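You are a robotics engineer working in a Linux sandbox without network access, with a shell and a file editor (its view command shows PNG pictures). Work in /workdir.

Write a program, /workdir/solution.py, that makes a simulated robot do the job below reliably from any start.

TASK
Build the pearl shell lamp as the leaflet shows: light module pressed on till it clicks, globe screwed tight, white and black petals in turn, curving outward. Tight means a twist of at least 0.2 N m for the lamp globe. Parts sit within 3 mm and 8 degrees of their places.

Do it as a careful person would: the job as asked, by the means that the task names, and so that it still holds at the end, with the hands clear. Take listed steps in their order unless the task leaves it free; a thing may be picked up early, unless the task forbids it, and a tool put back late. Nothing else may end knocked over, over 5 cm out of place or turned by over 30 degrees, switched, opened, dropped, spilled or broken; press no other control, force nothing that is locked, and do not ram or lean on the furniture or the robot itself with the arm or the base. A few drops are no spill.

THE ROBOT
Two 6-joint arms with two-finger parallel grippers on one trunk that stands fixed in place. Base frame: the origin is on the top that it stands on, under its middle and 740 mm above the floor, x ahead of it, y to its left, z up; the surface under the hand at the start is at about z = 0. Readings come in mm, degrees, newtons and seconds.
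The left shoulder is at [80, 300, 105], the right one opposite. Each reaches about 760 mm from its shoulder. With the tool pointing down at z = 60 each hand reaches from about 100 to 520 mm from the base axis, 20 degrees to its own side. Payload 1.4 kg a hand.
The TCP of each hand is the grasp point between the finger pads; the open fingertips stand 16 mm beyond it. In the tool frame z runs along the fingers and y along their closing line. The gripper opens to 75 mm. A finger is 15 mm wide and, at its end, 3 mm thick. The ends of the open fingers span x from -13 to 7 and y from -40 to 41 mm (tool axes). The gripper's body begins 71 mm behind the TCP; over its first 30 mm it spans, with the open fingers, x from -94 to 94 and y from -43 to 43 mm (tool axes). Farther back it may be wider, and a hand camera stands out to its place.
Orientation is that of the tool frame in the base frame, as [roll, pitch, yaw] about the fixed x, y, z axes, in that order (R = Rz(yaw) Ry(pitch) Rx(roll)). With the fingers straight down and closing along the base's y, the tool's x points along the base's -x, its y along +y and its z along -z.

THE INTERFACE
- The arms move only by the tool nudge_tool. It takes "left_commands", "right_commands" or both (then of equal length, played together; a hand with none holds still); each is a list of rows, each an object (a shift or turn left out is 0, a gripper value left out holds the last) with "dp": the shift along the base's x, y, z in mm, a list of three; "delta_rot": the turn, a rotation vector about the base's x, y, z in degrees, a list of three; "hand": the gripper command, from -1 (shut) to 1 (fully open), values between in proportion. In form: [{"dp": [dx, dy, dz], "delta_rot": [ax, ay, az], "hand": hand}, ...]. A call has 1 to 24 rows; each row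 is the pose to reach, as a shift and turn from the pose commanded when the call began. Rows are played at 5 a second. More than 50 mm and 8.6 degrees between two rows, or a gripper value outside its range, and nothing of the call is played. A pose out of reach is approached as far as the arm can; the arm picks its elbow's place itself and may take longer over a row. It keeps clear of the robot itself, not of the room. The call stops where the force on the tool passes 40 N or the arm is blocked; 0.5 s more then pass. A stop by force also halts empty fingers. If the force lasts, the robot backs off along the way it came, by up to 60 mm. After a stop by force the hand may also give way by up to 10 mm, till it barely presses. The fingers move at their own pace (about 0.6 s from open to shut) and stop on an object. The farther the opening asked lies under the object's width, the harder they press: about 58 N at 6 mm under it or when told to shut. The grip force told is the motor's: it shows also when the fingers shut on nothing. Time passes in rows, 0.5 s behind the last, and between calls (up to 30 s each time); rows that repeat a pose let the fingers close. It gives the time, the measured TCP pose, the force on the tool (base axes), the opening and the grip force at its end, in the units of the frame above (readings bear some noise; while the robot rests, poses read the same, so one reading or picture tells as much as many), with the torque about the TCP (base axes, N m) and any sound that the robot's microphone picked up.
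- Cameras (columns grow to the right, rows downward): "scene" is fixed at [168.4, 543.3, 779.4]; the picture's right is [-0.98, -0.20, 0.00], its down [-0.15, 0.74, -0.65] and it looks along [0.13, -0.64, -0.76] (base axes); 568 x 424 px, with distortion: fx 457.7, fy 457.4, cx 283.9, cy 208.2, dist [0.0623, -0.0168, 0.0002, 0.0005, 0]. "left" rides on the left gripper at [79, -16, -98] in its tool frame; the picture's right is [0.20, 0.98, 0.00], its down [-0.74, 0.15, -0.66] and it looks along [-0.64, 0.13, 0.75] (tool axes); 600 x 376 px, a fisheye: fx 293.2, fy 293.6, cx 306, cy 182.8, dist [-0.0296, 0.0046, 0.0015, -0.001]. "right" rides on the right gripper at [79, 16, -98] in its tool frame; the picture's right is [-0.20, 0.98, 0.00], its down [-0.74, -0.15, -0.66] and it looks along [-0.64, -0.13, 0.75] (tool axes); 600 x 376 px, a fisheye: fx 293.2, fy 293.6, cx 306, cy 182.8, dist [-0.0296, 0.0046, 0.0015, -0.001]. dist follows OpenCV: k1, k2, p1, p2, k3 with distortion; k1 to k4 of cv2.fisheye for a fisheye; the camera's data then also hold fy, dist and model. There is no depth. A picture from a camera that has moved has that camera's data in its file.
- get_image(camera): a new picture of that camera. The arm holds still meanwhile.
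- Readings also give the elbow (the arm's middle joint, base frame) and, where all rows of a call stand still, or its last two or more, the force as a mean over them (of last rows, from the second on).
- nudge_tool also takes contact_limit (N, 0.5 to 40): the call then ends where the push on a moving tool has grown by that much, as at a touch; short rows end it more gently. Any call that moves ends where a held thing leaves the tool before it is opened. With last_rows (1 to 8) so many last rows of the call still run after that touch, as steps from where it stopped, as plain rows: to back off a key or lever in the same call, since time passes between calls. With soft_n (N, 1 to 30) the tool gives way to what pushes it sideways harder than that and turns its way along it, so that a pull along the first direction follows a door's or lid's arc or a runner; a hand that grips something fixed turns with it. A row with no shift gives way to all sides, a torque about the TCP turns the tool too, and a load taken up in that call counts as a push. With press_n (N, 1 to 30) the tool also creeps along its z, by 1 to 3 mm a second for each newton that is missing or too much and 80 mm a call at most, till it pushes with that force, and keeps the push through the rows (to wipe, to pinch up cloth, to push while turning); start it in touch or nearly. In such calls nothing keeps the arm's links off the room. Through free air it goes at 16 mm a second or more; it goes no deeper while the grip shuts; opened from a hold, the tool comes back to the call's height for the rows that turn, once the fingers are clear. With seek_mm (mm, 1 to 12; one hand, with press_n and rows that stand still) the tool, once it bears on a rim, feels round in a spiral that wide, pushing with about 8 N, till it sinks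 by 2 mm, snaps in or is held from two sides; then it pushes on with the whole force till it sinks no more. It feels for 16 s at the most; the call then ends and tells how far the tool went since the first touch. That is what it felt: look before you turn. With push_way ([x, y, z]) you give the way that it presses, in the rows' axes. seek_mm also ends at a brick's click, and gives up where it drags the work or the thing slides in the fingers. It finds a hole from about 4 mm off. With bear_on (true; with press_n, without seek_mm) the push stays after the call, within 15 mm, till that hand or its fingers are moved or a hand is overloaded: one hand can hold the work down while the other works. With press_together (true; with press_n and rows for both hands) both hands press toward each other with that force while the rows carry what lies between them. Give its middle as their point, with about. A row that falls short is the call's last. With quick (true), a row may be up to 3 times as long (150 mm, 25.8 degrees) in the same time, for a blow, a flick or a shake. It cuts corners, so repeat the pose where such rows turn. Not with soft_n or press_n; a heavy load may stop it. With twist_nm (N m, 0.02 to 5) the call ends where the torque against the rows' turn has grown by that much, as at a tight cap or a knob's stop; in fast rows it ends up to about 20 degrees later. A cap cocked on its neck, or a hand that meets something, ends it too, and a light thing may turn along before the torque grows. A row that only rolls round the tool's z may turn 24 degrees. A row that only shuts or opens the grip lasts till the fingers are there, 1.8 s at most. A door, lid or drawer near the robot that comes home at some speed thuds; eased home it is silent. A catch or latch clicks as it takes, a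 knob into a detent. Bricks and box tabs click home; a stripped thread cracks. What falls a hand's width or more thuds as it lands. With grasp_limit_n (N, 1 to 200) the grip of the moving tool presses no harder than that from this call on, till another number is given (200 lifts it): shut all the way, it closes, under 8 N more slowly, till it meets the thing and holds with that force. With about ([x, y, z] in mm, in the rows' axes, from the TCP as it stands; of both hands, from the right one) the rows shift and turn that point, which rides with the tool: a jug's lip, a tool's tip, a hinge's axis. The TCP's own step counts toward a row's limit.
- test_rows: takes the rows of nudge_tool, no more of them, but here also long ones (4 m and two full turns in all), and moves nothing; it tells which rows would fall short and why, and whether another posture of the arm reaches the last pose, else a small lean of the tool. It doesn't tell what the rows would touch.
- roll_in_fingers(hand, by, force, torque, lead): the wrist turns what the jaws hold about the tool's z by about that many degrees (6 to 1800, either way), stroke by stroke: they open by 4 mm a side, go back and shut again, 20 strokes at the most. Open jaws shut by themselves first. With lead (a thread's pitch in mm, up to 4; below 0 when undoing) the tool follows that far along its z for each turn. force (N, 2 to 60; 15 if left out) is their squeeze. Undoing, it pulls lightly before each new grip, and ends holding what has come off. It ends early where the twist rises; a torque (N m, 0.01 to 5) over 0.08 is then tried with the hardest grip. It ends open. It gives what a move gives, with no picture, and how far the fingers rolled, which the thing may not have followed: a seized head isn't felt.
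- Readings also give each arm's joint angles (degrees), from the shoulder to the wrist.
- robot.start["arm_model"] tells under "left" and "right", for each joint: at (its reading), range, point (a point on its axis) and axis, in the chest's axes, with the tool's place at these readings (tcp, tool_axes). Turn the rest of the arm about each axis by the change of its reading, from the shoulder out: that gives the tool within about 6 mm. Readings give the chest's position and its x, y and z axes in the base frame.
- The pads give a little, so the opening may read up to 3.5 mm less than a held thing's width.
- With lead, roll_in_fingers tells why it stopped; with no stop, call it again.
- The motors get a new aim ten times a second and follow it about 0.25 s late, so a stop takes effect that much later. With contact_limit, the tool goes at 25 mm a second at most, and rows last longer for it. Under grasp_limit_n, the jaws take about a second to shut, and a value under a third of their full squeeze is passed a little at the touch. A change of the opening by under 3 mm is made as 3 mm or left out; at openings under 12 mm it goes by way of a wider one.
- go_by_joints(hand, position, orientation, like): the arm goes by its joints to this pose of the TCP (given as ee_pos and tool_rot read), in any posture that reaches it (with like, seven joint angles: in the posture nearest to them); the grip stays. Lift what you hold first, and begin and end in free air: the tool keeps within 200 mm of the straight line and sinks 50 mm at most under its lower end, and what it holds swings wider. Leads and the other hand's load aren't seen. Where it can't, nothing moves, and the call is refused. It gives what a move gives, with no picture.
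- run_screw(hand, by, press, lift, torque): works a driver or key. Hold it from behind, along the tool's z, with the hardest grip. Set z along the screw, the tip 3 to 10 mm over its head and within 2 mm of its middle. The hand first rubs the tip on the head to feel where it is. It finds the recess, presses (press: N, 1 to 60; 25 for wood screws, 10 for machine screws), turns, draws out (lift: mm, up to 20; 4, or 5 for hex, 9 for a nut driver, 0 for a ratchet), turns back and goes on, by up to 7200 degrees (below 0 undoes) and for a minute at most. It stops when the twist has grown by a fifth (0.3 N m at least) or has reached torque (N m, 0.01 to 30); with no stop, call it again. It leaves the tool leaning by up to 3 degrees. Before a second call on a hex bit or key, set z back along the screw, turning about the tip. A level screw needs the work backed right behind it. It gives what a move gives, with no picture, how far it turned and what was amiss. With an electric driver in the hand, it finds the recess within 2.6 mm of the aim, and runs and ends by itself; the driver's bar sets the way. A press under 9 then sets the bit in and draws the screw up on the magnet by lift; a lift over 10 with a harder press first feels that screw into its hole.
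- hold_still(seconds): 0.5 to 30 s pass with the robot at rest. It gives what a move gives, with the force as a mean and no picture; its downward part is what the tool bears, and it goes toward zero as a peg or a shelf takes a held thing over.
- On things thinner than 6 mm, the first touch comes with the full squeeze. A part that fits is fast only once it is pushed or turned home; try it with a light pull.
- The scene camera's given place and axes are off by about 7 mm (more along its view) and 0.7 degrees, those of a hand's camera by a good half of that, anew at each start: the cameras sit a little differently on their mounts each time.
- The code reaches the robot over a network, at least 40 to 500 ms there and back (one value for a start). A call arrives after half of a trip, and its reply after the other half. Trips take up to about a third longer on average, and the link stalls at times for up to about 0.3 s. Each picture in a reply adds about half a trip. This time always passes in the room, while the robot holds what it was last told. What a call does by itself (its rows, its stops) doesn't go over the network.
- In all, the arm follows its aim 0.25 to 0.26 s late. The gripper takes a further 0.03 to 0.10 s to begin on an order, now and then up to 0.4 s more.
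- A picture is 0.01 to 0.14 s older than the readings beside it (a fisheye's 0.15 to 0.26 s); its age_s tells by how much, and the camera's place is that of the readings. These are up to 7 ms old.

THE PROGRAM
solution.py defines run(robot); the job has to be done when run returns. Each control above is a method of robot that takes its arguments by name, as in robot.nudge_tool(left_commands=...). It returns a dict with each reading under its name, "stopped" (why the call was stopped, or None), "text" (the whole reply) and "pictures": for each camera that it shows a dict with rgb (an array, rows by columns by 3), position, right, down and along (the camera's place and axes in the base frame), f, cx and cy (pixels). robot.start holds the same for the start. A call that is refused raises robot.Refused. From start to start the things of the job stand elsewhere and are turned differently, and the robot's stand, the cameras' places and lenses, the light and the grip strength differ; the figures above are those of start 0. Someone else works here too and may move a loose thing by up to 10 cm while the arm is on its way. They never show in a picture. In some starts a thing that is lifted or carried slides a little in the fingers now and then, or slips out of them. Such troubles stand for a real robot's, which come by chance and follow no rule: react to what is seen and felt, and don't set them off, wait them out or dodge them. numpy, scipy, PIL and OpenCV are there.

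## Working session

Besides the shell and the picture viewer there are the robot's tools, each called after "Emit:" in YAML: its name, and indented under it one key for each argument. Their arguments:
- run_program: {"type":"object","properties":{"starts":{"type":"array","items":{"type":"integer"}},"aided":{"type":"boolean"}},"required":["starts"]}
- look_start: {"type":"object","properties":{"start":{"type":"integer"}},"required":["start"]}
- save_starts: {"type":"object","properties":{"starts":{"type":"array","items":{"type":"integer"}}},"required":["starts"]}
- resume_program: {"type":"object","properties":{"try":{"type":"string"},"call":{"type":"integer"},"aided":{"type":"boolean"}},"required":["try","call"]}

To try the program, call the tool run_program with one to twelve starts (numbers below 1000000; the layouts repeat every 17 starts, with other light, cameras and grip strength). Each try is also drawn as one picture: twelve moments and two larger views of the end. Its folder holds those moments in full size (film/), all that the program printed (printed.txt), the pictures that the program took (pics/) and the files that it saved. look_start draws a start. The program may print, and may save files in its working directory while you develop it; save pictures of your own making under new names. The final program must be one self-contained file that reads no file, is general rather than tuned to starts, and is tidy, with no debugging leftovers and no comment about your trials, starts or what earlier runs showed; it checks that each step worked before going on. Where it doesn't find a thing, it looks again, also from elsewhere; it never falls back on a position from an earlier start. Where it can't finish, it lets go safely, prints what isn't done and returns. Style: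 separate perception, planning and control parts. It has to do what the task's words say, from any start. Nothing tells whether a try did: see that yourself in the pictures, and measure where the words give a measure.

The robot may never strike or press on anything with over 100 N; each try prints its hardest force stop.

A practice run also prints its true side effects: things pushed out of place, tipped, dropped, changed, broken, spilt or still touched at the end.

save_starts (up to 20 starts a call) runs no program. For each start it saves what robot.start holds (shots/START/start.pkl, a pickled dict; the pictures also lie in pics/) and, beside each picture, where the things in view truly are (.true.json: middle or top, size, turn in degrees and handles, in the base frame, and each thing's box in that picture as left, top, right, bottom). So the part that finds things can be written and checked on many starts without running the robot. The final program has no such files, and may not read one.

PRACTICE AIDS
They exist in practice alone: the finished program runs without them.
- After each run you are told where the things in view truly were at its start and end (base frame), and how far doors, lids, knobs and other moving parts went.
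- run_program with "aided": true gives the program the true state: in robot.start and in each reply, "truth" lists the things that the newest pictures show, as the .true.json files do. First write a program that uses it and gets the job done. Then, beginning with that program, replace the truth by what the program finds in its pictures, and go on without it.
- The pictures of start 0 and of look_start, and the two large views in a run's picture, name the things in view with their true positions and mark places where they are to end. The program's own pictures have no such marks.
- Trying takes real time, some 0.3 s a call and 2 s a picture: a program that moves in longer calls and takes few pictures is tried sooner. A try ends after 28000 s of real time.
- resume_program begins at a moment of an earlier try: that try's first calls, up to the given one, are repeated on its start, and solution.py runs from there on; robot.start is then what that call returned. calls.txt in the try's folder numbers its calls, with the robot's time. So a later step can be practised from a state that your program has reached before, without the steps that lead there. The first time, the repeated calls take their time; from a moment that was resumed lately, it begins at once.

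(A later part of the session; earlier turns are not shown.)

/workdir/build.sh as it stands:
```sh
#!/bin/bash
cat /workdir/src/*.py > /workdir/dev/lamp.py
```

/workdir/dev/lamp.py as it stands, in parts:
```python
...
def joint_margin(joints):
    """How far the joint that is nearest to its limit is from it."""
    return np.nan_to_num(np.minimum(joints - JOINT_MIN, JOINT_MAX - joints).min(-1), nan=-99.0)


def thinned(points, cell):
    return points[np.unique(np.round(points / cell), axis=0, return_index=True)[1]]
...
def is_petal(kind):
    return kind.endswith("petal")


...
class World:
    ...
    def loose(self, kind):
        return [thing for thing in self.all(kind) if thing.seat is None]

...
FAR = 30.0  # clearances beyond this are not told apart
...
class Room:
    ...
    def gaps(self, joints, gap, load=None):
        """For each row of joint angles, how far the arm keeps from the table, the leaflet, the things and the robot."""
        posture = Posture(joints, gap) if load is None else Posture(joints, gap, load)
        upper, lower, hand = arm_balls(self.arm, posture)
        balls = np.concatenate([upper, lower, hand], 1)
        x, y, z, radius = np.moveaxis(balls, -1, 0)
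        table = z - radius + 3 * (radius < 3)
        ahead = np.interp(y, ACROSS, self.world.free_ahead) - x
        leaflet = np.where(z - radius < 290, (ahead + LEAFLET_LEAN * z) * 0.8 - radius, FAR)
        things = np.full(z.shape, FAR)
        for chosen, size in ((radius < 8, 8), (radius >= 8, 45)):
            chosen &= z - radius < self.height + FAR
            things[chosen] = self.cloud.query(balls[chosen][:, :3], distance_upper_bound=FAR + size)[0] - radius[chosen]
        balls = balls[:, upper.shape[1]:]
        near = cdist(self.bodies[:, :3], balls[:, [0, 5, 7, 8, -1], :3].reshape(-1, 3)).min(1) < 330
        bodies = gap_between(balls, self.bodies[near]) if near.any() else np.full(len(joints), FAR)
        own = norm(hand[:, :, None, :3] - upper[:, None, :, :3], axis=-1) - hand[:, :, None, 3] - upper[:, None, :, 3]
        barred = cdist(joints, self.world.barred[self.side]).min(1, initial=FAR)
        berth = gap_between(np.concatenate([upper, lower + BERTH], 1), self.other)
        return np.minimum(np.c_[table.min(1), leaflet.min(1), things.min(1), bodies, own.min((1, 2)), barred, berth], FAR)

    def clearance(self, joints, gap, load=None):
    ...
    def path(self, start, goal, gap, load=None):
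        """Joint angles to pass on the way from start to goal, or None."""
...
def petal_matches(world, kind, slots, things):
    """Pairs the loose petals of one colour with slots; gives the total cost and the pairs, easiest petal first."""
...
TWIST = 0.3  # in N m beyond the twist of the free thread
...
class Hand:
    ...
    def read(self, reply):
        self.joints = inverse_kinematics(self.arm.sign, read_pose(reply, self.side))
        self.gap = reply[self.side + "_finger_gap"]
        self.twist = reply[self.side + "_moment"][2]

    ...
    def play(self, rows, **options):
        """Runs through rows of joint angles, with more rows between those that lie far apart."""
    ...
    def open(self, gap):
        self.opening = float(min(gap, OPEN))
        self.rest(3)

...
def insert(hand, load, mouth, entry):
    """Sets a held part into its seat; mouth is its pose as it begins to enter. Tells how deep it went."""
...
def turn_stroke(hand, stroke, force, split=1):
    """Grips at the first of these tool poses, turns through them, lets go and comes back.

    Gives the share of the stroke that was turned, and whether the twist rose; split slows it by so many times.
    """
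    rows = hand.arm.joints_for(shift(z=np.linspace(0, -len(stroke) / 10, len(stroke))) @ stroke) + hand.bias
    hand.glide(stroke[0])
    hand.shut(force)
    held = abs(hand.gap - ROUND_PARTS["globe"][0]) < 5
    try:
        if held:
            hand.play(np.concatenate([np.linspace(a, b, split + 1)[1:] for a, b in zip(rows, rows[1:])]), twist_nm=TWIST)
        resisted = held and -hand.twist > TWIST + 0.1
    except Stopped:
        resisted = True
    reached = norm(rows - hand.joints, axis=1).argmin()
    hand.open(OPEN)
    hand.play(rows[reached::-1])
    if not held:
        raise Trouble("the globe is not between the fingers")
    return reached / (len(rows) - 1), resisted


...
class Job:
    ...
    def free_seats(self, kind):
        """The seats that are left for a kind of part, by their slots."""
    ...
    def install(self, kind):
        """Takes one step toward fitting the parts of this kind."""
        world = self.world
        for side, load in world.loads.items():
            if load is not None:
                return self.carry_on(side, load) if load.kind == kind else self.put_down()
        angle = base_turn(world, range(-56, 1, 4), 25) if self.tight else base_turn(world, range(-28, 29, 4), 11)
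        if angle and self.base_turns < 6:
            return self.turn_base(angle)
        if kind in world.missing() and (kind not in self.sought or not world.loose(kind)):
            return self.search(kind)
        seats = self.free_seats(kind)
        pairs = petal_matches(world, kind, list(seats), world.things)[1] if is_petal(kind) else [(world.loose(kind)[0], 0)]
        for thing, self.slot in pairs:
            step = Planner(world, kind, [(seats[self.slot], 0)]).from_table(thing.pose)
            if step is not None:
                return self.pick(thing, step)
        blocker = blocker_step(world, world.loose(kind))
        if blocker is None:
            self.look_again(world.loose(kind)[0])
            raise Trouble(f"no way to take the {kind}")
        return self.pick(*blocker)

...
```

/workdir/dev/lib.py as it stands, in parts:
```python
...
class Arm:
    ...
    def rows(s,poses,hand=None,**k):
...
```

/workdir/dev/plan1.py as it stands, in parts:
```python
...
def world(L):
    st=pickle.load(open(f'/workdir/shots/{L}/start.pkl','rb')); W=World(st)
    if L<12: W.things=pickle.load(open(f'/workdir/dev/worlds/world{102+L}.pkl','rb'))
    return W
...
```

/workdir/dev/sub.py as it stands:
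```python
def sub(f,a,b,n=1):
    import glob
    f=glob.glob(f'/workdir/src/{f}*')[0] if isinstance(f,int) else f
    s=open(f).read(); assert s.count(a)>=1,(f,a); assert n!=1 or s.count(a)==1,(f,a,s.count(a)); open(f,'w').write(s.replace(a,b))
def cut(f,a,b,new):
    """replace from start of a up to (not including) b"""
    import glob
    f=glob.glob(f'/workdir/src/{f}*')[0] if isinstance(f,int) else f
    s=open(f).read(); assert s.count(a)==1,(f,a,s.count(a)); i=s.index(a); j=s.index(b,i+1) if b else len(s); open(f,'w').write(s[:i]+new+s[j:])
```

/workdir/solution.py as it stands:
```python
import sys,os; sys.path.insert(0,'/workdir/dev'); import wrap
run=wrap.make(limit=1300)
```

```bash
cd /workdir && ls runs/056_start222 | head -20; sed -n 100,104p runs/056_start222/calls.txt | cut -c1-400; cat dev/wrap.py; awk 'length>120 {print FILENAME": "FNR": "length}' src/*.py; df -h /workdir | tail -1
```

```text
calls.txt
ck
film
film.png
log.pkl
out.txt
pics
printed.txt
solution.py
v
100 189.0 s get_image
101 193.9 s nudge_tool
102 197.9 s nudge_tool
103 199.5 s nudge_tool
104 199.8 s get_image
"""dev harness: traces the job, stores checkpoints and views; solution.py = 'from wrap import *'"""
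import sys,pickle,time,contextlib,traceback,os,re,glob,copy,json
sys.path.insert(0,'/workdir/dev')
import lamp
from lamp import *
NAME={'lamp base':'base','lamp battery':'battery','light module':'module','lamp globe':'globe','white shell petal':'white petal','black shell petal':'black petal'}
class Log:
    def __init__(s,robot,n=0): s.r=robot; s.start=robot.start; s.Refused=robot.Refused; s.n=n; s.log=[]; s.t=0; s.last=robot.start; s.pic=0; s.truth=robot.start.get('truth',[])
    def __getattr__(s,name):
        f=getattr(s.r,name)
        def g(**k):
            r=f(**k); s.n+=1; s.t=r.get('time_s',s.t); s.truth=r.get('truth') or s.truth
            lite={a:b for a,b in r.items() if a not in('pictures',)}
            if name=='get_image':
                s.pic+=1; p=r['pictures'][k['camera']]; lite['pic']={a:b for a,b in p.items() if a!='rgb'}; os.makedirs('v',exist_ok=True); cv2.imwrite(f'v/{s.n}.png',p['rgb'][...,::-1]); s.lastpic=s.n
            else: s.last=r
            if r.get('heard'): print(f'   [{s.n}] heard',r['heard'])
            s.log.append((s.n,name,k,lite)); return r
        return g
R=None; EV=[]
def f1(x): return np.array2string(np.asarray(x,float),precision=1,suppress_small=True,max_line_width=200).replace('  ',' ').replace('  ',' ')
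def near(kind,p):
    T=[t for t in R.truth if NAME.get(t['name'])==kind]
    if not T: return None
    t=min(T,key=lambda t:norm(np.array(t['centre'])-p)); return t
def cen(kind,pose): return apply(pose,[0,13.5,49] if is_petal(kind) else [0,0,{'base':31,'battery':20,'module':12,'globe':39}[kind]])
def tr(kind,pose):
    c=cen(kind,pose); t=near(kind,c)
    return '' if t is None else f"truth {t['centre']} tilt {t['tilt']} err {f1(c-t['centre'])} dtilt {angle_between(pose[:3,2],UP)-t['tilt']:.1f}"
def hook(owner,name,after=None,before=None):
    f=getattr(owner,name)
    def g(*a,**k):
        c=before(*a,**k) if before else None
        r=f(*a,**k)
        if after: after(r,c,*a,**k)
        return r
    setattr(owner,name,g)
def say(*a): print(f'[{R.n} {R.t:.0f}s]',*a,flush=True)
def strip(job):
    j=copy.copy(job); j.__dict__.pop("stages",None); j.hands={h:copy.copy(x) for h,x in job.hands.items()}
    for x in j.hands.values(): x.robot=None
    return j
Camera.__getstate__=lambda s:{**s.__dict__,'grid':None,'field':None}
def _set(s,d): s.__dict__.update(d); s.grid=s.rays(np.stack(np.meshgrid(np.arange(600),np.arange(376)),-1)).astype(np.float32); s.field=((s.grid[...,2]>.56)&(np.arange(376)<290)[:,None]).astype(np.uint8)*255
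Camera.__setstate__=_set
LAST=[]
def install():
    def ck(job,action):
        os.makedirs('ck',exist_ok=True); pickle.dump(strip(job),open(f'ck/{R.n}.pkl','wb'))
        if R.n>LIMIT[0] or STOP[0](job): raise SystemExit
    hook(Job,'advance',before=ck)
    def exc(j,f):
        if not isinstance(sys.exc_info()[1],Trouble): print('BUG',traceback.format_exc()[-900:])
    hook(Job,'recover',before=exc)
    hook(Job,'survey',after=lambda r,c,j:say('survey: base',f1(j.world.base.pose[:2,3]),'missing',j.world.missing()))
    hook(Job,'search',before=lambda j,k:say('search',k,f1(j.last_seen)),after=lambda r,c,j,k:say('  found',f1(j.world.things[-1].middle),'ev %.2f'%j.world.things[-1].evidence,tr(k,j.world.things[-1].pose)))
    hook(Job,'turn_base',before=lambda j,a:say('base turn',a,'yaw %.1f'%heading(j.world.base.pose[:,0])),after=lambda r,c,j,a:say('  yaw now %.1f'%heading(j.world.base.pose[:,0])))
    hook(Job,'pick',before=lambda j,t,s:say('PICK',t.kind,s.side,f'cost {s.cost:.1f} w {s.grasp.width} open {s.grasp.opening} gc {s.grasp.cost:.1f} at',f1(t.middle),'down',f1(angle_between(s.tool[:3,2],-UP))))
    hook(Job,'hand_over',before=lambda j,h,s:say('PASS',f'cost {s.cost:.1f}',f1(s.pose[:3,3])))
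    hook(Job,'lay',before=lambda j,s:say('LAY',s.side,f'cost {s.cost:.1f}',f1(s.pose[:3,3])))
    hook(Job,'fit',before=lambda j,s:say('FIT',s.side,f'cost {s.cost:.1f}',f1(s.pose[:3,3]),'down',f1(angle_between(s.tool[:3,2],-UP))))
    hook(Job,'press_module',before=lambda j:say('PRESS'),after=lambda r,c,j:say('  clicked',j.clicked))
    hook(Job,'screw_globe',before=lambda j:say('SCREW'),after=lambda r,c,j:say('  tight',j.tight))
    hook(Job,'take',before=lambda j,h,k,g,p:say('  take',tr(k,p)),after=lambda r,c,j,h,k,g,p:say('  gap',h.gap,'slip',f1(unscrew(r.pose@g.tool))))
    hook(World,'sight_lamp',after=lambda r,c,w,v:say('  lamp',r is not None,'slots',LAST[-1].marks,'seen %.2f m %.2f'%(LAST[-1].seen,LAST[-1].match),tr('base',r) if r is not None else ''))
    hook(World,'sight_fitted',after=lambda r,c,w,v,t:say('  fitted',t.kind,r is not None and f1(unscrew(r)),'seen %.2f m %.2f'%(LAST[-1].seen,LAST[-1].match),tr(t.kind,t.pose)))
    hook(lamp,'vantage',after=lambda r,c,room,tool,*a:say('  vantage',f1(difference(r,tool)[:3])) if norm(difference(r,tool))>1 else 0)
    def sg(r,c,view,shape,expected,doubt,others=(),wobble=None):
        LAST.append(r); del LAST[:-9]
    hook(lamp,'sight',after=sg)
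    def rf0(l,view,camera,*a): LAST.clear(); return copy.copy(l)
    def rf(r,c,l,view,camera,others=(),wobble=(.3,.1)):
        b=max(LAST,key=lambda f:f.quality); EV.append(dict(k='load',n=R.lastpic,before=c,after=copy.copy(l),camera=camera,others=others,wobble=wobble,side=view.arm.side,gap=view.gap))
        say('  load','own' if not others else 'other',r,len(LAST),'seen %.2f q %.2f'%(b.seen,b.quality),'step',f1(unscrew(inv(c.pose)@l.pose)),'sd',f1(np.sqrt(np.diag(l.doubt))),tr(l.kind,view.pose@inv(camera)@l.pose))
    hook(Load,'refine',after=rf,before=rf0)
    def ws(r,c,w,view,thing,doubt,**k):
        if R.n>45: EV.append(dict(k='thing',n=getattr(view,'n',0),kind=thing.kind,before=inv(view.pose)@thing.pose,after=r.pose,doubt=doubt,side=view.arm.side,gap=view.gap,seen=r.seen,match=r.match,slots=r.marks))
    hook(World,'sight',after=ws)
    hook(Hand,'picture',after=lambda r,c,h:setattr(r,'n',R.n))
    def ins0(hand,load,mouth,entry,*a):
        P=[]; g=hand.glide
        def gl(*a,**k): g(*a,**k); P.append((inv(mouth)@hand.tool@load.pose)[:3,3])
        hand.glide=gl; return P
    def ins(r,P,hand,*a): del hand.glide; say('  insert',f1(r),' '.join(f1(p) for p in P),R.last[hand.side+'_ft_force'])
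    hook(lamp,'turn_stroke',after=lambda r,c,h,s,f,split=1:say('  stroke',len(s),'tilt %.0f'%angle_between(s[0][:3,2],-UP),f1(r),'twist',[x[3].get(h.side+'_moment') for x in R.log[-4:] if 'twist_nm' in x[2]],[x[3].get('stopped') for x in R.log[-4:] if 'twist_nm' in x[2]]))
    hook(lamp,'insert',after=ins,before=ins0)
    hook(Job,'fit_petal',before=lambda j,s:(say('FITP',s.side,f'cost {s.cost:.1f}',f1(s.pose[:3,3]),'az %.0f'%heading(s.pose[:,1]),'down',f1(angle_between(s.tool[:3,2],-UP))),G.update(step=s,toured=False,mouth=s.pose@shift(z=14),hand=j.hands[s.side])))
    hook(lamp,'watch_posts',after=lambda r,c,*a:G.update(posts=r))
    def fo(r,c,l,view,camera,others):
        b=max(LAST,key=lambda f:f.quality); h=G['hand']; M=inv(G['mouth'])@h.tool; d=(M@camera)[:3,3]
        EV.append(dict(k='load',n=view.n,before=c,after=copy.copy(l),camera=camera,others=others,side=view.arm.side,gap=view.gap,M=M,follow=True,tag=G.get('tag')))
        eye='%.0f/%.0f/%.0f'%(wrapped(heading(d)-90),90-angle_between(d,UP),norm(d)); new=norm(d-G.get('d',0))>5; G['d']=d; i1=lambda x:','.join('%.0f'%v for v in x); d1=lambda x:','.join('%.1f'%v for v in x)
        say('' if r else 'MISS','m%.0f'%(100*b.match),'h%d'%len(LAST) if len(LAST)>1 else '','eye '+eye+' s%.2f'%b.seen if new else '',G.pop('cmd',''),'at',d1((M@l.pose)[:3,3]),'r',i1(unscrew(M@l.pose)[3:]),'st',d1(((M@l.pose)-(M@c.pose))[:3,3]),'Fz %.0f'%R.last[h.side+'_ft_force'][2],'err'+tr(l.kind,h.tool@l.pose).split('err')[-1] if new else '')
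    hook(Load,'follow',after=fo,before=lambda l,*a:(LAST.clear(),copy.copy(l))[1])
    def gl0(h,tool,pace=15.,hold=3,push=None):
        w=G.get('watch')
        if w is not None and h is w.holder: G['cmd']='go '+','.join('%.1f'%v for v in (inv(w.mouth)@tool@w.held.pose)[:3,3])
    hook(Hand,'glide',before=gl0)
    hook(Watch,'touched',before=lambda w,h:w.mouth[2,3],after=lambda r,c,w,h:(G.update(mouth=w.mouth),say('  raise %.1f of %.1f'%(h+w.mouth[2,3]-c,h))))
    hook(lamp,'plant',before=lambda h,w,e:G.update(watch=w),after=lambda r,c,*a:(say('  planted',f1(r)),G.pop('watch')))
G={}
LIMIT=[10**9]; STOP=[lambda job:False]
def make(resume=None,limit=10**9,stop=None,prepare=None):
    LIMIT[0]=limit
    if stop: STOP[0]=stop
    def run(robot):
        global R
        R=Log(robot); install(); job=None; t0=time.process_time()
        with open('out.txt','w') as f, contextlib.redirect_stdout(f):
            try:
                if resume:
                    job=pickle.load(open(f'/workdir/runs/{resume[0]}/ck/{resume[1]}.pkl','rb')); R.n=resume[1]
                    for h in job.hands.values(): h.robot=R; h.__dict__.pop('glide',None)
                else: job=Job(R)
                G['job']=job
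                if prepare: prepare(job)
                job.run()
            except SystemExit: say('stopped by harness')
            except BaseException: traceback.print_exc(file=f)
            finally:
                say('END cpu %.0f'%(time.process_time()-t0)); pickle.dump(dict(log=R.log,ev=EV,arms=job.world.arms),open('log.pkl','wb'))
        L=open('out.txt').read().splitlines(); print(sum('Trying' in l for l in L),'troubles;',' | '.join(L[-2:])[-200:])
    return run
def petals_only(job,skip_white=False):
    job.survey(); W=job.world; b=W.base.pose
    for k,z in(('battery',40),('module',62),('globe',44)): W.things.append(Thing(k,b@shift(z=z),seat=shift(z=z)))
    job.heard.append('snap'); job.tight=True; job.base_turns=6
    if skip_white:
        st=job.stages; job.stages=lambda:[s for s in st() if 'white' not in s[0]]
def drops(job,kinds,height=110,tilt=25):
    """provokes one drop for each of these kinds after the pick"""
    todo=list(kinds); f=Job.carry_on
    def g(j,side,load):
        if load.kind not in todo: return f(j,side,load)
        todo.remove(load.kind); h=j.hands[side]
        for t in (tilt,-tilt,0):
            goal=shift(z=height-h.tool[2,3])@h.tool@turn('y',t)
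            if joint_margin(h.arm.joints_for(goal))>3: j.reach(side,goal); break
        h.open(OPEN); h.rest(8); h.picture(); t=near(load.kind,h.tool[:3,3]); say('DROP',load.kind,f1(h.tool[:3,3]),t and (t['centre'],t['tilt']))
        raise Trouble('dropped')
    Job.carry_on=g
src/30_room.py: 104: 122
src/40_control.py: 282: 121
src/50_job.py: 431: 123
/dev/vda        252G   12G   70G  15% /
```

```bash
cd /workdir && python3 - <<'E'
import sys; sys.path.insert(0,'dev')
from sub import *
sub(30,"""        return np.minimum(np.c_[table.min(1), leaflet.min(1), things.min(1), bodies, own.min((1, 2)), barred, berth], FAR)
""","""        gaps = np.c_[table.min(1), leaflet.min(1), things.min(1), bodies, own.min((1, 2)), barred, berth]
        return np.minimum(gaps, FAR)
""")
sub(40,"""            hand.play(np.concatenate([np.linspace(a, b, split + 1)[1:] for a, b in zip(rows, rows[1:])]), twist_nm=TWIST)
""","""            slowed = [np.linspace(start, end, split + 1)[1:] for start, end in zip(rows, rows[1:])]
            hand.play(np.concatenate(slowed), twist_nm=TWIST)
""")
sub(50,"""        seats = self.free_seats(kind)
        pairs = petal_matches(world, kind, list(seats), world.things)[1] if is_petal(kind) else [(world.loose(kind)[0], 0)]
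""","""        seats, pairs = self.free_seats(kind), [(world.loose(kind)[0], 0)]
        if is_petal(kind):
            pairs = petal_matches(world, kind, list(seats), world.things)[1]
""")
sub(10,"""nan=-99.0)


""","""nan=-99.0)
""") if open('src/10_geometry.py').read().endswith("\n\n\n") else None
E
head -c 300 src/15_shapes.py | cat -A | head -5; tail -c 100 src/10_geometry.py | cat -A; ./build.sh; cp dev/lamp.py solution.py; python3 -c "import solution"; grep -n -B1 -A3 '^$' solution.py | awk 'BEGIN{c=0} /^[0-9]+:$/{c++; if(c>2) print; next} {c=0}' | head
```

```text
def thinned(points, cell):$
    return points[np.unique(np.round(points / cell), axis=0, return_index=True)[1]]$
$
$
class Shape:$
"""$
    return np.nan_to_num(np.minimum(joints - JOINT_MIN, JOINT_MAX - joints).min(-1), nan=-99.0)$
233:
```

```bash
cd /workdir && printf '\n\n' >> src/10_geometry.py && ./build.sh && sed -n 228,238p dev/lamp.py && cat src/15_shapes.py | sed -n 80,136p
```

```text
                 materials, spacing)


def oblong(x0, x1, y0, y1, z):
    return [(x0, y0, z), (x1, y0, z), (x1, y1, z), (x0, y1, z)]



PETAL_SECTIONS = np.array([  # height above the tab's end, half width, offset toward the hollow side
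    [16.2, 8.2, 0.1], [22.3, 11.0, 0.2], [28.3, 13.6, 0.4], [34.4, 15.9, 1.1], [40.4, 17.8, 2.1],
    [46.4, 19.2, 3.4], [52.6, 20.2, 5.0], [59.0, 20.8, 6.9], [65.3, 20.9, 9.3], [71.6, 20.3, 12.2],


def turned_shape(profile, materials, around=32, spacing=3.0):
    """A body of revolution about z from (radius, height) pairs."""
    angles = np.arange(around) * 2 * np.pi / around
    return Shape([np.c_[r * np.cos(angles), r * np.sin(angles), np.full(around, z)] for r, z in profile],
                 materials, spacing)


def oblong(x0, x1, y0, y1, z):
    return [(x0, y0, z), (x1, y0, z), (x1, y1, z), (x0, y1, z)]



PETAL_SECTIONS = np.array([  # height above the tab's end, half width, offset toward the hollow side
    [16.2, 8.2, 0.1], [22.3, 11.0, 0.2], [28.3, 13.6, 0.4], [34.4, 15.9, 1.1], [40.4, 17.8, 2.1],
    [46.4, 19.2, 3.4], [52.6, 20.2, 5.0], [59.0, 20.8, 6.9], [65.3, 20.9, 9.3], [71.6, 20.3, 12.2],
    [77.9, 18.5, 15.4], [84.4, 15.7, 19.1], [90.3, 11.5, 23.3], [93.3, 8.7, 25.8], [95.7, 5.8, 27.6],
    [98.1, 1.6, 29.4]])
FINGER_SECTIONS = np.array([  # tool z; x of back and front; y of inner back, inner front, outer front, outer back
    [-65.0, -98.0, 6.5, 3.0, -1.0, 27.0, 14.0], [-40.0, -58.0, 6.2, 3.4, -0.8, 19.3, 10.0],
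    [-10.7, -29.0, 5.7, 0.9, 1.1, 7.7, 6.0], [4.7, -17.3, 5.8, 0.6, -0.2, 5.1, 4.0],
    [16.0, -5.4, 5.7, 0.3, 0.3, 3.0, 3.0]])


def petal_shape(material):
    """z runs from the end of the brass tab to the tip, y points to the hollow side."""
    def ring(z, half, y, edge, middle):
        return [(-half, y - edge, z), (0, y - middle, z), (half, y - edge, z),
                (half, y + edge, z), (0, y + middle, z), (-half, y + edge, z)]

    tab = [ring(z, 7.7, 0, 2.4, 2.4) for z in (0, 15.8)]
    blade = [ring(z, half, y, 0.3, min(1.7, half / 2)) for z, half, y in PETAL_SECTIONS]
    return Shape(tab + blade, [BRASS] * 2 + [material] * (len(blade) + 1))


def finger_shapes(gap):
    rings = np.array([[(back, a, z), (front, b, z), (front, c, z), (back, d, z)]
                      for z, back, front, a, b, c, d in FINGER_SECTIONS]) + [0, gap / 2, 0]
    return [Shape(r, [DARK] * 6) for r in (rings, rings[:, ::-1] * [1, -1, 1])]


BASE_TOP, SOCKET_TOP, SOCKET_WIDTH = 40.0, 62.0, 40.0
SLOT_RING, SLOT_AREA, TAB_DEPTH = 60.0, 81.6, 14.0
LIGHT_RING, LIGHT_HEIGHT = 9.9, 24.5
SHAPES = {
    "base": turned_shape([(85.8, 0), (85.8, 18), (79.4, 18), (79.4, 39.4), (27, 40), (27, 43.5), (20.6, 43.5),
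                          (20.6, 61)],
                         [DARK] * 3 + [ORANGE] * 2 + [BRASS] * 4, around=48, spacing=6.0),
    "battery": turned_shape([(13.9, z) for z in (0, 32.5, 36.5, 40)], [BLUE, BLUE, WHITE, BLUE, BLUE]),
    "module": turned_shape([(14.5, 18), (14.5, 0), (18.5, 0), (18.5, 24)], [TABLE, TABLE, WHITE, TABLE, WHITE]),
    "globe": turned_shape([(24.5, 0), (24.5, 14), (27.8, 20), (29.2, 26), (29.2, 54), (26, 62), (21.7, 70), (16, 75),
                           (1, 78)], [BRASS] * 2 + [CREAM] * 8),
    "white petal": petal_shape(PEARL),
    "black petal": petal_shape(TEAL),
    "rack": Shape([oblong(-110, 110, -20, 20, z) for z in (0, 18)], [WOOD] * 3, spacing=5.0),
}
```

```bash
cd /workdir && python3 - <<'E'
import re
p='src/15_shapes.py'; s=open(p).read(); s=s.replace("z)]\n\n\n\nPETAL","z)]\n\n\nPETAL"); open(p,'w').write(s)
E
./build.sh; cp dev/lamp.py solution.py; python3 -c "import solution; print('ok')"; mkdir -p versions; cp solution.py versions/057.py
```

```text
ok
```

Emit:
run_program:
  starts: [300,301,302,303,304,305,306,307,308,309]

```text
start 300: the program ran to its end; ended at 1582 s after 875 calls; force stops 0; side effects: none; picture: runs/057_start300/film.png
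truly, at the start (base frame, mm): lamp base middle [190.0, 104.0, 31.0], turned 73.0 degrees; lamp battery middle [287.0, 531.0, 20.0], turned -104.0 degrees; white shell petal middle [247.0, 336.0, 10.0], turned 151.0 degrees; white shell petal middle [144.0, 367.0, 10.0], turned 174.0 degrees; white shell petal middle [386.0, 194.0, 10.0], turned 12.0 degrees; black shell petal middle [223.0, -112.0, 10.0], turned -176.0 degrees; black shell petal middle [428.0, -178.0, 10.0], turned -13.0 degrees; black shell petal middle [312.0, -147.0, 10.0], turned 43.0 degrees; light module middle [427.0, 304.0, 12.0], turned 167.0 degrees; lamp globe middle [491.0, 52.0, 29.0], turned -3.0 degrees; leaflet middle [610.0, 394.0, 133.0], turned -102.0 degrees; polished half shell middle [610.0, -300.0, 6.0], turned -20.0 degrees; polished half shell middle [670.0, -150.0, 6.0], turned -90.0 degrees
truly, at the end (base frame, mm): lamp base middle [190.0, 104.0, 31.0], turned 73.0 degrees; white shell petal middle [264.0, 121.0, 74.0], turned -77.0 degrees; white shell petal middle [139.0, 159.0, 74.0], turned 43.0 degrees; white shell petal middle [168.0, 32.0, 74.0], turned 163.0 degrees; black shell petal middle [242.0, 49.0, 74.0], turned -137.0 degrees; black shell petal middle [213.0, 176.0, 74.0], turned -17.0 degrees; black shell petal middle [117.0, 87.0, 74.0], turned 103.0 degrees; lamp globe middle [190.0, 104.0, 83.0], turned 169.0 degrees; leaflet middle [610.0, 394.0, 133.0], turned -102.0 degrees
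Trying again: the left arm stopped: stopped in row 5 (left hand): the held thing left the tool; the commanded pose is now the measured one.
The lamp is built.

start 301: the program ran to its end; ended at 1811 s after 958 calls; force stops 0; side effects: none; picture: runs/057_start301/film.png
truly, at the start (base frame, mm): lamp base middle [356.0, -13.0, 31.0], turned -98.0 degrees; lamp battery middle [102.0, -37.0, 20.0], turned -146.0 degrees; white shell petal middle [173.0, 154.0, 10.0], turned -19.0 degrees; white shell petal middle [310.0, 109.0, 10.0], turned 108.0 degrees; white shell petal middle [250.0, 195.0, 10.0], turned -109.0 degrees; black shell petal middle [185.0, 1.0, 10.0], turned -147.0 degrees; black shell petal middle [253.0, -302.0, 10.0], turned 46.0 degrees; black shell petal middle [285.0, -196.0, 10.0], turned 85.0 degrees; light module middle [470.0, -200.0, 12.0], turned -144.0 degrees; lamp globe middle [179.0, -152.0, 29.0], turned -74.0 degrees; leaflet middle [602.0, 113.0, 133.0], turned -94.0 degrees; polished half shell middle [670.0, -400.0, 6.0], turned -90.0 degrees; polished half shell middle [610.0, -550.0, 6.0], turned -20.0 degrees
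truly, at the end (base frame, mm): lamp base middle [356.0, -13.0, 31.0], turned -98.0 degrees; white shell petal middle [367.0, 61.0, 74.0], turned -8.0 degrees; white shell petal middle [415.0, -59.0, 74.0], turned -128.0 degrees; white shell petal middle [286.0, -41.0, 74.0], turned 112.0 degrees; black shell petal middle [346.0, -88.0, 74.0], turned 172.0 degrees; black shell petal middle [426.0, 15.0, 74.0], turned -68.0 degrees; black shell petal middle [298.0, 32.0, 75.0], turned 52.0 degrees; lamp globe middle [356.0, -13.0, 83.0], turned -114.0 degrees
Trying again: the globe has not gone in well.
Trying again: the left arm stopped: out of reach, approached as far as the arm can: row 15 (row 15: the arm would meet the other arm.
Trying again: the white petal has not gone in well.
Trying again: the left arm stopped: out of reach, approached as far as the arm can: row 4 (row 4: the arm would meet the other arm.
Trying again: the black petal has not gone in well.
The lamp is built.

start 302: the program ran to its end; ended at 1275 s after 673 calls; force stops 0; side effects: none; picture: runs/057_start302/film.png
truly, at the start (base frame, mm): lamp base middle [305.0, 54.0, 31.0], turned 174.0 degrees; lamp battery middle [284.0, 215.0, 20.0], turned 153.0 degrees; white shell petal middle [224.0, 383.0, 10.0], turned -22.0 degrees; white shell petal middle [424.0, 452.0, 10.0], turned -48.0 degrees; white shell petal middle [402.0, 309.0, 10.0], turned 171.0 degrees; black shell petal middle [461.0, -212.0, 10.0], turned 29.0 degrees; black shell petal middle [319.0, -314.0, 10.0], turned -163.0 degrees; black shell petal middle [317.0, -126.0, 10.0], turned -12.0 degrees; light module middle [199.0, -139.0, 12.0], turned 4.0 degrees; lamp globe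 middle [127.0, 92.0, 29.0], turned 127.0 degrees; leaflet middle [632.0, 174.0, 133.0], turned -86.0 degrees; polished half shell middle [670.0, -350.0, 6.0], turned -90.0 degrees; polished half shell middle [610.0, -500.0, 6.0], turned -20.0 degrees
truly, at the end (base frame, mm): lamp base middle [305.0, 54.0, 31.0], turned 174.0 degrees; white shell petal middle [261.0, -7.0, 74.0], turned 144.0 degrees; white shell petal middle [380.0, 47.0, 74.0], turned -96.0 degrees; white shell petal middle [426.0, -57.0, 2.0], turned -74.0 degrees; black shell petal middle [461.0, -212.0, 10.0], turned 29.0 degrees; black shell petal middle [319.0, -314.0, 10.0], turned -163.0 degrees; black shell petal middle [317.0, -126.0, 10.0], turned -12.0 degrees; lamp globe middle [305.0, 54.0, 83.0], turned -151.0 degrees
Trying again: the globe has not gone in well.
Trying again: the left hand has missed the white petal.
Trying again: no way to take the white petal.
Trying again: the left hand has missed the white petal.
Trying again: no way to take the white petal.
Trying again: the left hand has missed the white petal.
Trying again: the left hand has missed the white petal.
Trying again: the left hand has missed the white petal.
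Trying again: the left hand has missed the white petal.
Trying again: the left hand has missed the white petal.
Trying again: no way to take the white petal.
Trying again: the left hand has missed the white petal.
Trying again: the left hand has missed the white petal.
Trying again: the left hand has missed the white petal.
Trying again: the left hand has missed the white petal.
Trying again: the left hand has missed the white petal.
Trying again: the left hand has missed the white petal.
Trying again: the left hand has missed the white petal.
Trying again: the left hand has missed the white petal.
Trying again: no way to take the white petal.
Trying again: the left hand has missed the white petal.
Trying again: no way to take the white petal.
Trying again: the left hand has missed the white petal.
Not done: fitting white petal 3, fitting black petal 1, fitting black petal 2, fitting black petal 3

start 303: the program ran to its end; ended at 1444 s after 859 calls; force stops 0; side effects: none; picture: runs/057_start303/film.png
truly, at the start (base frame, mm): lamp base middle [377.0, -178.0, 31.0], turned 82.0 degrees; lamp battery middle [212.0, 132.0, 20.0], turned 53.0 degrees; white shell petal middle [219.0, -105.0, 10.0], turned 29.0 degrees; white shell petal middle [133.0, -64.0, 10.0], turned -13.0 degrees; white shell petal middle [422.0, 20.0, 10.0], turned 174.0 degrees; black shell petal middle [309.0, -513.0, 10.0], turned 29.0 degrees; black shell petal middle [417.0, -481.0, 10.0], turned 151.0 degrees; black shell petal middle [202.0, -332.0, 10.0], turned -76.0 degrees; light module middle [249.0, 45.0, 12.0], turned 29.0 degrees; lamp globe middle [185.0, -214.0, 29.0], turned 43.0 degrees; leaflet middle [618.0, 63.0, 133.0], turned -83.0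 degrees; polished half shell middle [670.0, -550.0, 6.0], turned -90.0 degrees
truly, at the end (base frame, mm): lamp base middle [377.0, -178.0, 31.0], turned 81.0 degrees; white shell petal middle [366.0, -252.0, 74.0], turned 171.0 degrees; white shell petal middle [447.0, -151.0, 74.0], turned -69.0 degrees; white shell petal middle [318.0, -131.0, 74.0], turned 51.0 degrees; black shell petal middle [307.0, -205.0, 74.0], turned 111.0 degrees; black shell petal middle [436.0, -224.0, 74.0], turned -129.0 degrees; black shell petal middle [389.0, -103.0, 74.0], turned -9.0 degrees; lamp globe middle [377.0, -178.0, 83.0], turned -36.0 degrees
Trying again: the left arm can't reach its goal.
Trying again: the black petal has not gone in well.
The lamp is built.

start 304: the program ran to its end; ended at 1376 s after 764 calls; force stops 0; side effects: none; picture: runs/057_start304/film.png
truly, at the start (base frame, mm): lamp base middle [328.0, -21.0, 31.0], turned -74.0 degrees; lamp battery middle [201.0, 203.0, 20.0], turned -63.0 degrees; white shell petal middle [394.0, 201.0, 10.0], turned -18.0 degrees; white shell petal middle [244.0, 135.0, 15.0], turned 81.0 degrees; white shell petal middle [144.0, 60.0, 10.0], turned 154.0 degrees; black shell petal middle [377.0, -399.0, 10.0], turned -145.0 degrees; black shell petal middle [76.0, -157.0, 10.0], turned 75.0 degrees; black shell petal middle [188.0, -248.0, 10.0], turned -161.0 degrees; light module middle [309.0, 129.0, 12.0], turned -8.0 degrees; lamp globe middle [497.0, -184.0, 29.0], turned 79.0 degrees; leaflet middle [588.0, 151.0, 133.0], turned -95.0 degrees; polished half shell middle [620.0, -400.0, 6.0], turned -90.0 degrees; polished half shell middle [560.0, -550.0, 6.0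], turned -20.0 degrees
truly, at the end (base frame, mm): lamp base middle [328.0, -21.0, 31.0], turned -74.0 degrees; white shell petal middle [402.0, -39.0, 74.0], turned -104.0 degrees; white shell petal middle [308.0, 52.0, 74.0], turned 16.0 degrees; white shell petal middle [276.0, -75.0, 74.0], turned 136.0 degrees; black shell petal middle [255.0, -2.0, 74.0], turned 76.0 degrees; black shell petal middle [380.0, 34.0, 74.0], turned -44.0 degrees; black shell petal middle [349.0, -93.0, 74.0], turned -164.0 degrees; lamp globe middle [328.0, -21.0, 83.0], turned -91.0 degrees; polished half shell middle [560.0, -550.0, 6.0], turned -20.0 degrees
Trying again: the globe has not gone in well.
Trying again: the right arm stopped: out of reach, approached as far as the arm can: row 1 (row 1: the arm would meet the other arm.
The lamp is built.

start 305: the program ran to its end; ended at 1273 s after 734 calls; force stops 0; side effects: none; picture: runs/057_start305/film.png
truly, at the start (base frame, mm): lamp base middle [192.0, 44.0, 31.0], turned 164.0 degrees; lamp battery middle [254.0, 515.0, 20.0], turned -19.0 degrees; white shell petal middle [437.0, 450.0, 10.0], turned -56.0 degrees; white shell petal middle [214.0, 403.0, 10.0], turned -32.0 degrees; white shell petal middle [452.0, 113.0, 10.0], turned -23.0 degrees; black shell petal middle [364.0, -124.0, 17.0], turned 75.0 degrees; black shell petal middle [352.0, 27.0, 16.0], turned -4.0 degrees; black shell petal middle [246.0, -150.0, 10.0], turned 8.0 degrees; light module middle [120.0, -99.0, 12.0], turned -3.0 degrees; lamp globe middle [207.0, 251.0, 29.0], turned -17.0 degrees; leaflet middle [606.0, 373.0, 133.0], turned -90.0 degrees; polished half shell middle [610.0, -400.0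, 6.0], turned -20.0 degrees; polished half shell middle [670.0, -250.0, 6.0], turned -90.0 degrees
truly, at the end (base frame, mm): lamp base middle [192.0, 44.0, 31.0], turned 164.0 degrees; white shell petal middle [265.0, 23.0, 74.0], turned -106.0 degrees; white shell petal middle [138.0, -9.0, 74.0], turned 134.0 degrees; white shell petal middle [174.0, 117.0, 74.0], turned 14.0 degrees; black shell petal middle [120.0, 64.0, 74.0], turned 74.0 degrees; black shell petal middle [210.0, -30.0, 74.0], turned -166.0 degrees; black shell petal middle [247.0, 96.0, 74.0], turned -46.0 degrees; lamp globe middle [192.0, 44.0, 83.0], turned 132.0 degrees; leaflet middle [606.0, 373.0, 133.0], turned -90.0 degrees
The lamp is built.

start 306: the program ran to its end; ended at 1538 s after 739 calls; force stops 0; side effects: none; picture: runs/057_start306/film.png
truly, at the start (base frame, mm): lamp base middle [367.0, -104.0, 31.0], turned 72.0 degrees; lamp battery middle [443.0, 154.0, 20.0], turned 60.0 degrees; white shell petal middle [363.0, 251.0, 10.0], turned -106.0 degrees; white shell petal middle [109.0, -126.0, 10.0], turned -64.0 degrees; white shell petal middle [218.0, -172.0, 10.0], turned 132.0 degrees; black shell petal middle [319.0, -391.0, 10.0], turned -175.0 degrees; black shell petal middle [340.0, -273.0, 16.0], turned 16.0 degrees; black shell petal middle [311.0, -527.0, 2.0], turned -172.0 degrees; light module middle [174.0, -485.0, 12.0], turned 45.0 degrees; lamp globe middle [180.0, -343.0, 29.0], turned 123.0 degrees; leaflet middle [657.0, -65.0, 133.0], turned -95.0 degrees; polished half shell middle [670.0, -550.0, 6.0], turned -90.0 degrees
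truly, at the end (base frame, mm): lamp base middle [368.0, -104.0, 31.0], turned 72.0 degrees; white shell petal middle [294.0, -119.0, 74.0], turned 102.0 degrees; white shell petal middle [391.0, -32.0, 74.0], turned -18.0 degrees; white shell petal middle [418.0, -160.0, 74.0], turned -138.0 degrees; black shell petal middle [344.0, -175.0, 74.0], turned 162.0 degrees; black shell petal middle [441.0, -88.0, 74.0], turned -78.0 degrees; black shell petal middle [318.0, -47.0, 74.0], turned 42.0 degrees; lamp globe middle [368.0, -104.0, 83.0], turned -144.0 degrees
Trying again: the right arm stopped: stopped in row 6 (right hand): the held thing left the tool; the commanded pose is now the measured one.
Trying again: the left arm stopped: out of reach, approached as far as the arm can: row 11 (row 11: the arm would meet the other arm.
Trying again: the left arm stopped: out of reach, approached as far as the arm can: row 8 (row 8: the arm would meet the other arm.
The lamp is built.

start 307: the program ran to its end; ended at 1179 s after 658 calls; force stops 0; side effects: none; picture: runs/057_start307/film.png
truly, at the start (base frame, mm): lamp base middle [391.0, 34.0, 31.0], turned 66.0 degrees; lamp battery middle [220.0, 117.0, 20.0], turned 58.0 degrees; white shell petal middle [269.0, 226.0, 10.0], turned 16.0 degrees; white shell petal middle [462.0, 335.0, 10.0], turned -58.0 degrees; white shell petal middle [501.0, 446.0, 10.0], turned 68.0 degrees; black shell petal middle [468.0, -419.0, 10.0], turned 88.0 degrees; black shell petal middle [284.0, -151.0, 10.0], turned 49.0 degrees; light module middle [510.0, -221.0, 12.0], turned -123.0 degrees; lamp globe middle [105.0, 77.0, 29.0], turned -58.0 degrees; polished half shell middle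 [670.0, -350.0, 6.0], turned -90.0 degrees; leaflet middle [644.0, 93.0, 133.0], turned -85.0 degrees; polished half shell middle [610.0, -500.0, 6.0], turned -20.0 degrees
truly, at the end (base frame, mm): lamp base middle [391.0, 34.0, 31.0], turned 66.0 degrees; white shell petal middle [422.0, 103.0, 74.0], turned -24.0 degrees; white shell petal middle [316.0, 27.0, 74.0], turned 96.0 degrees; white shell petal middle [435.0, -27.0, 74.0], turned -144.0 degrees; black shell petal middle [347.0, 96.0, 74.0], turned 36.0 degrees; black shell petal middle [360.0, -34.0, 74.0], turned 156.0 degrees; black shell petal middle [466.0, 42.0, 74.0], turned -84.0 degrees; lamp globe middle [391.0, 34.0, 83.0], turned -137.0 degrees
The lamp is built.

start 308: the program ran to its end; ended at 1026 s after 565 calls; force stops 23, the hardest at 54 N; side effects: none; picture: runs/057_start308/film.png
truly, at the start (base frame, mm): lamp base middle [170.0, -78.0, 31.0], turned 109.0 degrees; lamp battery middle [288.0, 86.0, 20.0], turned -152.0 degrees; white shell petal middle [157.0, 103.0, 10.0], turned -142.0 degrees; white shell petal middle [420.0, 133.0, 15.0], turned -103.0 degrees; white shell petal middle [431.0, 244.0, 10.0], turned -157.0 degrees; black shell petal middle [363.0, -466.0, 16.0], turned 180.0 degrees; black shell petal middle [213.0, -324.0, 10.0], turned 155.0 degrees; black shell petal middle [482.0, -205.0, 10.0], turned 71.0 degrees; light module middle [411.0, -174.0, 12.0], turned 37.0 degrees; lamp globe middle [341.0, -69.0, 29.0], turned 88.0 degrees; leaflet middle [597.0, 82.0, 133.0], turned -86.0 degrees; polished half shell middle [670.0, -450.0, 6.0], turned -90.0 degrees; polished half shell middle [610.0, -600.0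, 6.0], turned -20.0 degrees
truly, at the end (base frame, mm): lamp base middle [173.0, -76.0, 31.0], turned 96.0 degrees; lamp battery middle [174.0, -75.0, 60.0], turned -164.0 degrees; white shell petal middle [157.0, 103.0, 10.0], turned -142.0 degrees; white shell petal middle [420.0, 133.0, 15.0], turned -103.0 degrees; white shell petal middle [431.0, 244.0, 10.0], turned -157.0 degrees; black shell petal middle [363.0, -466.0, 16.0], turned 180.0 degrees; black shell petal middle [213.0, -324.0, 10.0], turned 155.0 degrees; black shell petal middle [482.0, -205.0, 10.0], turned 71.0 degrees; light module middle [295.0, 500.0, 12.0], turned -132.0 degrees; lamp globe middle [326.0, -1.0, 39.0], turned -134.0 degrees
it at 46 N (the readings are from after the stop); the commanded pose is now the measured one.
Trying again: the right arm stopped: stopped in row 2 (right hand): the force on the tool passed its limit at 49 N (the readings are from after the stop); the commanded pose is now the measured one.
Trying again: the right arm stopped: stopped in row 3 (right hand): the force on the tool passed its limit at 42 N (the readings are from after the stop); the commanded pose is now the measured one.
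Trying again: the right arm stopped: stopped in row 3 (right hand): the force on the tool passed its limit at 44 N (the readings are from after the stop); the commanded pose is now the measured one.
Trying again: the right arm stopped: stopped in row 3 (right hand): the force on the tool passed its limit at 44 N (the readings are from after the stop); the commanded pose is now the measured one.
Trying again: the right arm stopped: stopped in row 3 (right hand): the force on the tool passed its limit at 41 N (the readings are from after the stop); the commanded pose is now the measured one.
Trying again: the right arm stopped: stopped in row 2 (right hand): the force on the tool passed its limit at 49 N (the readings are from after the stop); the commanded pose is now the measured one.
Trying again: the right arm stopped: stopped in row 3 (right hand): the force on the tool passed its limit at 48 N (the readings are from after the stop); the commanded pose is now the measured one.
Trying again: the right arm stopped: stopped in row 2 (right hand): the force on the tool passed its limit at 48 N (the readings are from after the stop); the commanded pose is now the measured one.
Trying again: the right arm stopped: stopped in row 2 (right hand): the force on the tool passed its limit at 47 N (the readings are from after the stop); the commanded pose is now the measured one.
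Trying again: the right arm stopped: stopped in row 3 (right hand): the force on the tool passed its limit at 51 N (the readings are from after the stop); the commanded pose is now the measured one.
Trying again: the right arm stopped: stopped in row 3 (right hand): the force on the tool passed its limit at 42 N (the readings are from after the stop); the commanded pose is now the measured one.
Not done: pressing the module on, fitting the globe, screwing the globe tight, fitting white petal 1, fitting white petal 2, fitting white petal 3, fitting black petal 1, fitting black petal 2, fitting black petal 3

start 309: the program ran to its end; ended at 3050 s after 1968 calls; force stops 0; side effects: none; picture: runs/057_start309/film.png
truly, at the start (base frame, mm): lamp base middle [376.0, -18.0, 31.0], turned 4.0 degrees; lamp battery middle [275.0, 309.0, 20.0], turned -56.0 degrees; white shell petal middle [173.0, 113.0, 10.0], turned 23.0 degrees; white shell petal middle [325.0, 158.0, 10.0], turned 136.0 degrees; white shell petal middle [448.0, 161.0, 10.0], turned -171.0 degrees; black shell petal middle [547.0, -194.0, 10.0], turned -87.0 degrees; black shell petal middle [208.0, -101.0, 10.0], turned -85.0 degrees; black shell petal middle [93.0, -99.0, 10.0], turned 96.0 degrees; light module middle [565.0, -113.0, 12.0], turned -103.0 degrees; lamp globe middle [241.0, -251.0, 29.0], turned -159.0 degrees; leaflet middle [634.0, 198.0, 133.0], turned -83.0 degrees; polished half shell middle [670.0, -350.0, 6.0], turned -90.0 degrees; polished half shell middle [610.0, -500.0, 6.0], turned -20.0 degrees
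truly, at the end (base frame, mm): lamp base middle [376.0, -18.0, 31.0], turned 4.0 degrees; lamp battery middle [376.0, -18.0, 60.0], turned -68.0 degrees; white shell petal middle [173.0, 113.0, 10.0], turned 23.0 degrees; white shell petal middle [325.0, 158.0, 10.0], turned 136.0 degrees; white shell petal middle [448.0, 161.0, 10.0], turned -171.0 degrees; black shell petal middle [547.0, -194.0, 10.0], turned -87.0 degrees; black shell petal middle [208.0, -101.0, 10.0], turned -85.0 degrees; black shell petal middle [93.0, -99.0, 10.0], turned 96.0 degrees; light module middle [422.0, -2.0, 52.0], turned -56.0 degrees; lamp globe middle [241.0, -251.0, 29.0], turned -159.0 degrees
Trying again: the module has not gone in well.
Trying again: the module is not in its seat.
Trying again: the module is nowhere to be seen.
Trying again: the module is nowhere to be seen.
Trying again: the module is nowhere to be seen.
Trying again: the module is nowhere to be seen.
Trying again: the module is nowhere to be seen.
Trying again: the module is nowhere to be seen.
Trying again: the module is nowhere to be seen.
Trying again: the module is nowhere to be seen.
Trying again: the module is nowhere to be seen.
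Trying again: the module is nowhere to be seen.
Trying again: the module is nowhere to be seen.
Trying again: the module is nowhere to be seen.
Trying again: the module is nowhere to be seen.
Trying again: the module is nowhere to be seen.
Trying again: the module is nowhere to be seen.
Trying again: the module is nowhere to be seen.
Trying again: the module is nowhere to be seen.
Trying again: the module is nowhere to be seen.
Trying again: the module is nowhere to be seen.
Trying again: the module is nowhere to be seen.
Trying again: the module is nowhere to be seen.
Not done: fitting the module, pressing the module on, fitting the globe, screwing the globe tight, fitting white petal 1, fitting white petal 2, fitting white petal 3, fitting black petal 1, fitting black petal 2, fitting black petal 3
```

```bash
cd /workdir; ls runs/057_start308 runs/057_start308/film; ls runs/057_start308/pics | wc -l; ls runs/057_start308/pics | head -8; head -8 runs/057_start308/printed.txt | cut -c1-200
```

```text
runs/057_start308:
calls.txt
film
film.png
pics
printed.txt
solution.py

runs/057_start308/film:
00_0s.png
01_39s.png
02_96s.png
03_137s.png
04_191s.png
05_266s.png
06_329s.png
07_458s.png
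08_629s.png
09_778s.png
10_911s.png
11_1026s.png
136
000_left.json
000_left.png
000_right.json
000_right.png
000_scene.json
000_scene.png
002_left.json
002_left.png
Trying again: the globe has not gone in well.
Trying again: the right arm stopped: stopped in row 2 (right hand): the force on the tool passed its limit at 54 N (the readings are from after the stop); the commanded pose is now the measured one.
Trying again: the right arm stopped: stopped in row 3 (right hand): the force on the tool passed its limit at 41 N (the readings are from after the stop); the commanded pose is now the measured one.
Trying again: the right arm stopped: stopped in row 2 (right hand): the force on the tool passed its limit at 50 N (the readings are from after the stop); the commanded pose is now the measured one.
Trying again: the right arm stopped: stopped in row 3 (right hand): the force on the tool passed its limit at 43 N (the readings are from after the stop); the commanded pose is now the measured one.
Trying again: the right arm stopped: stopped in row 2 (right hand): the force on the tool passed its limit at 45 N (the readings are from after the stop); the commanded pose is now the measured one.
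Trying again: the right arm stopped: stopped in row 3 (right hand): the force on the tool passed its limit at 43 N (the readings are from after the stop); the commanded pose is now the measured one.
Trying again: the right arm stopped: stopped in row 2 (right hand): the force on the tool passed its limit at 48 N (the readings are from after the stop); the commanded pose is now the measured one.
```

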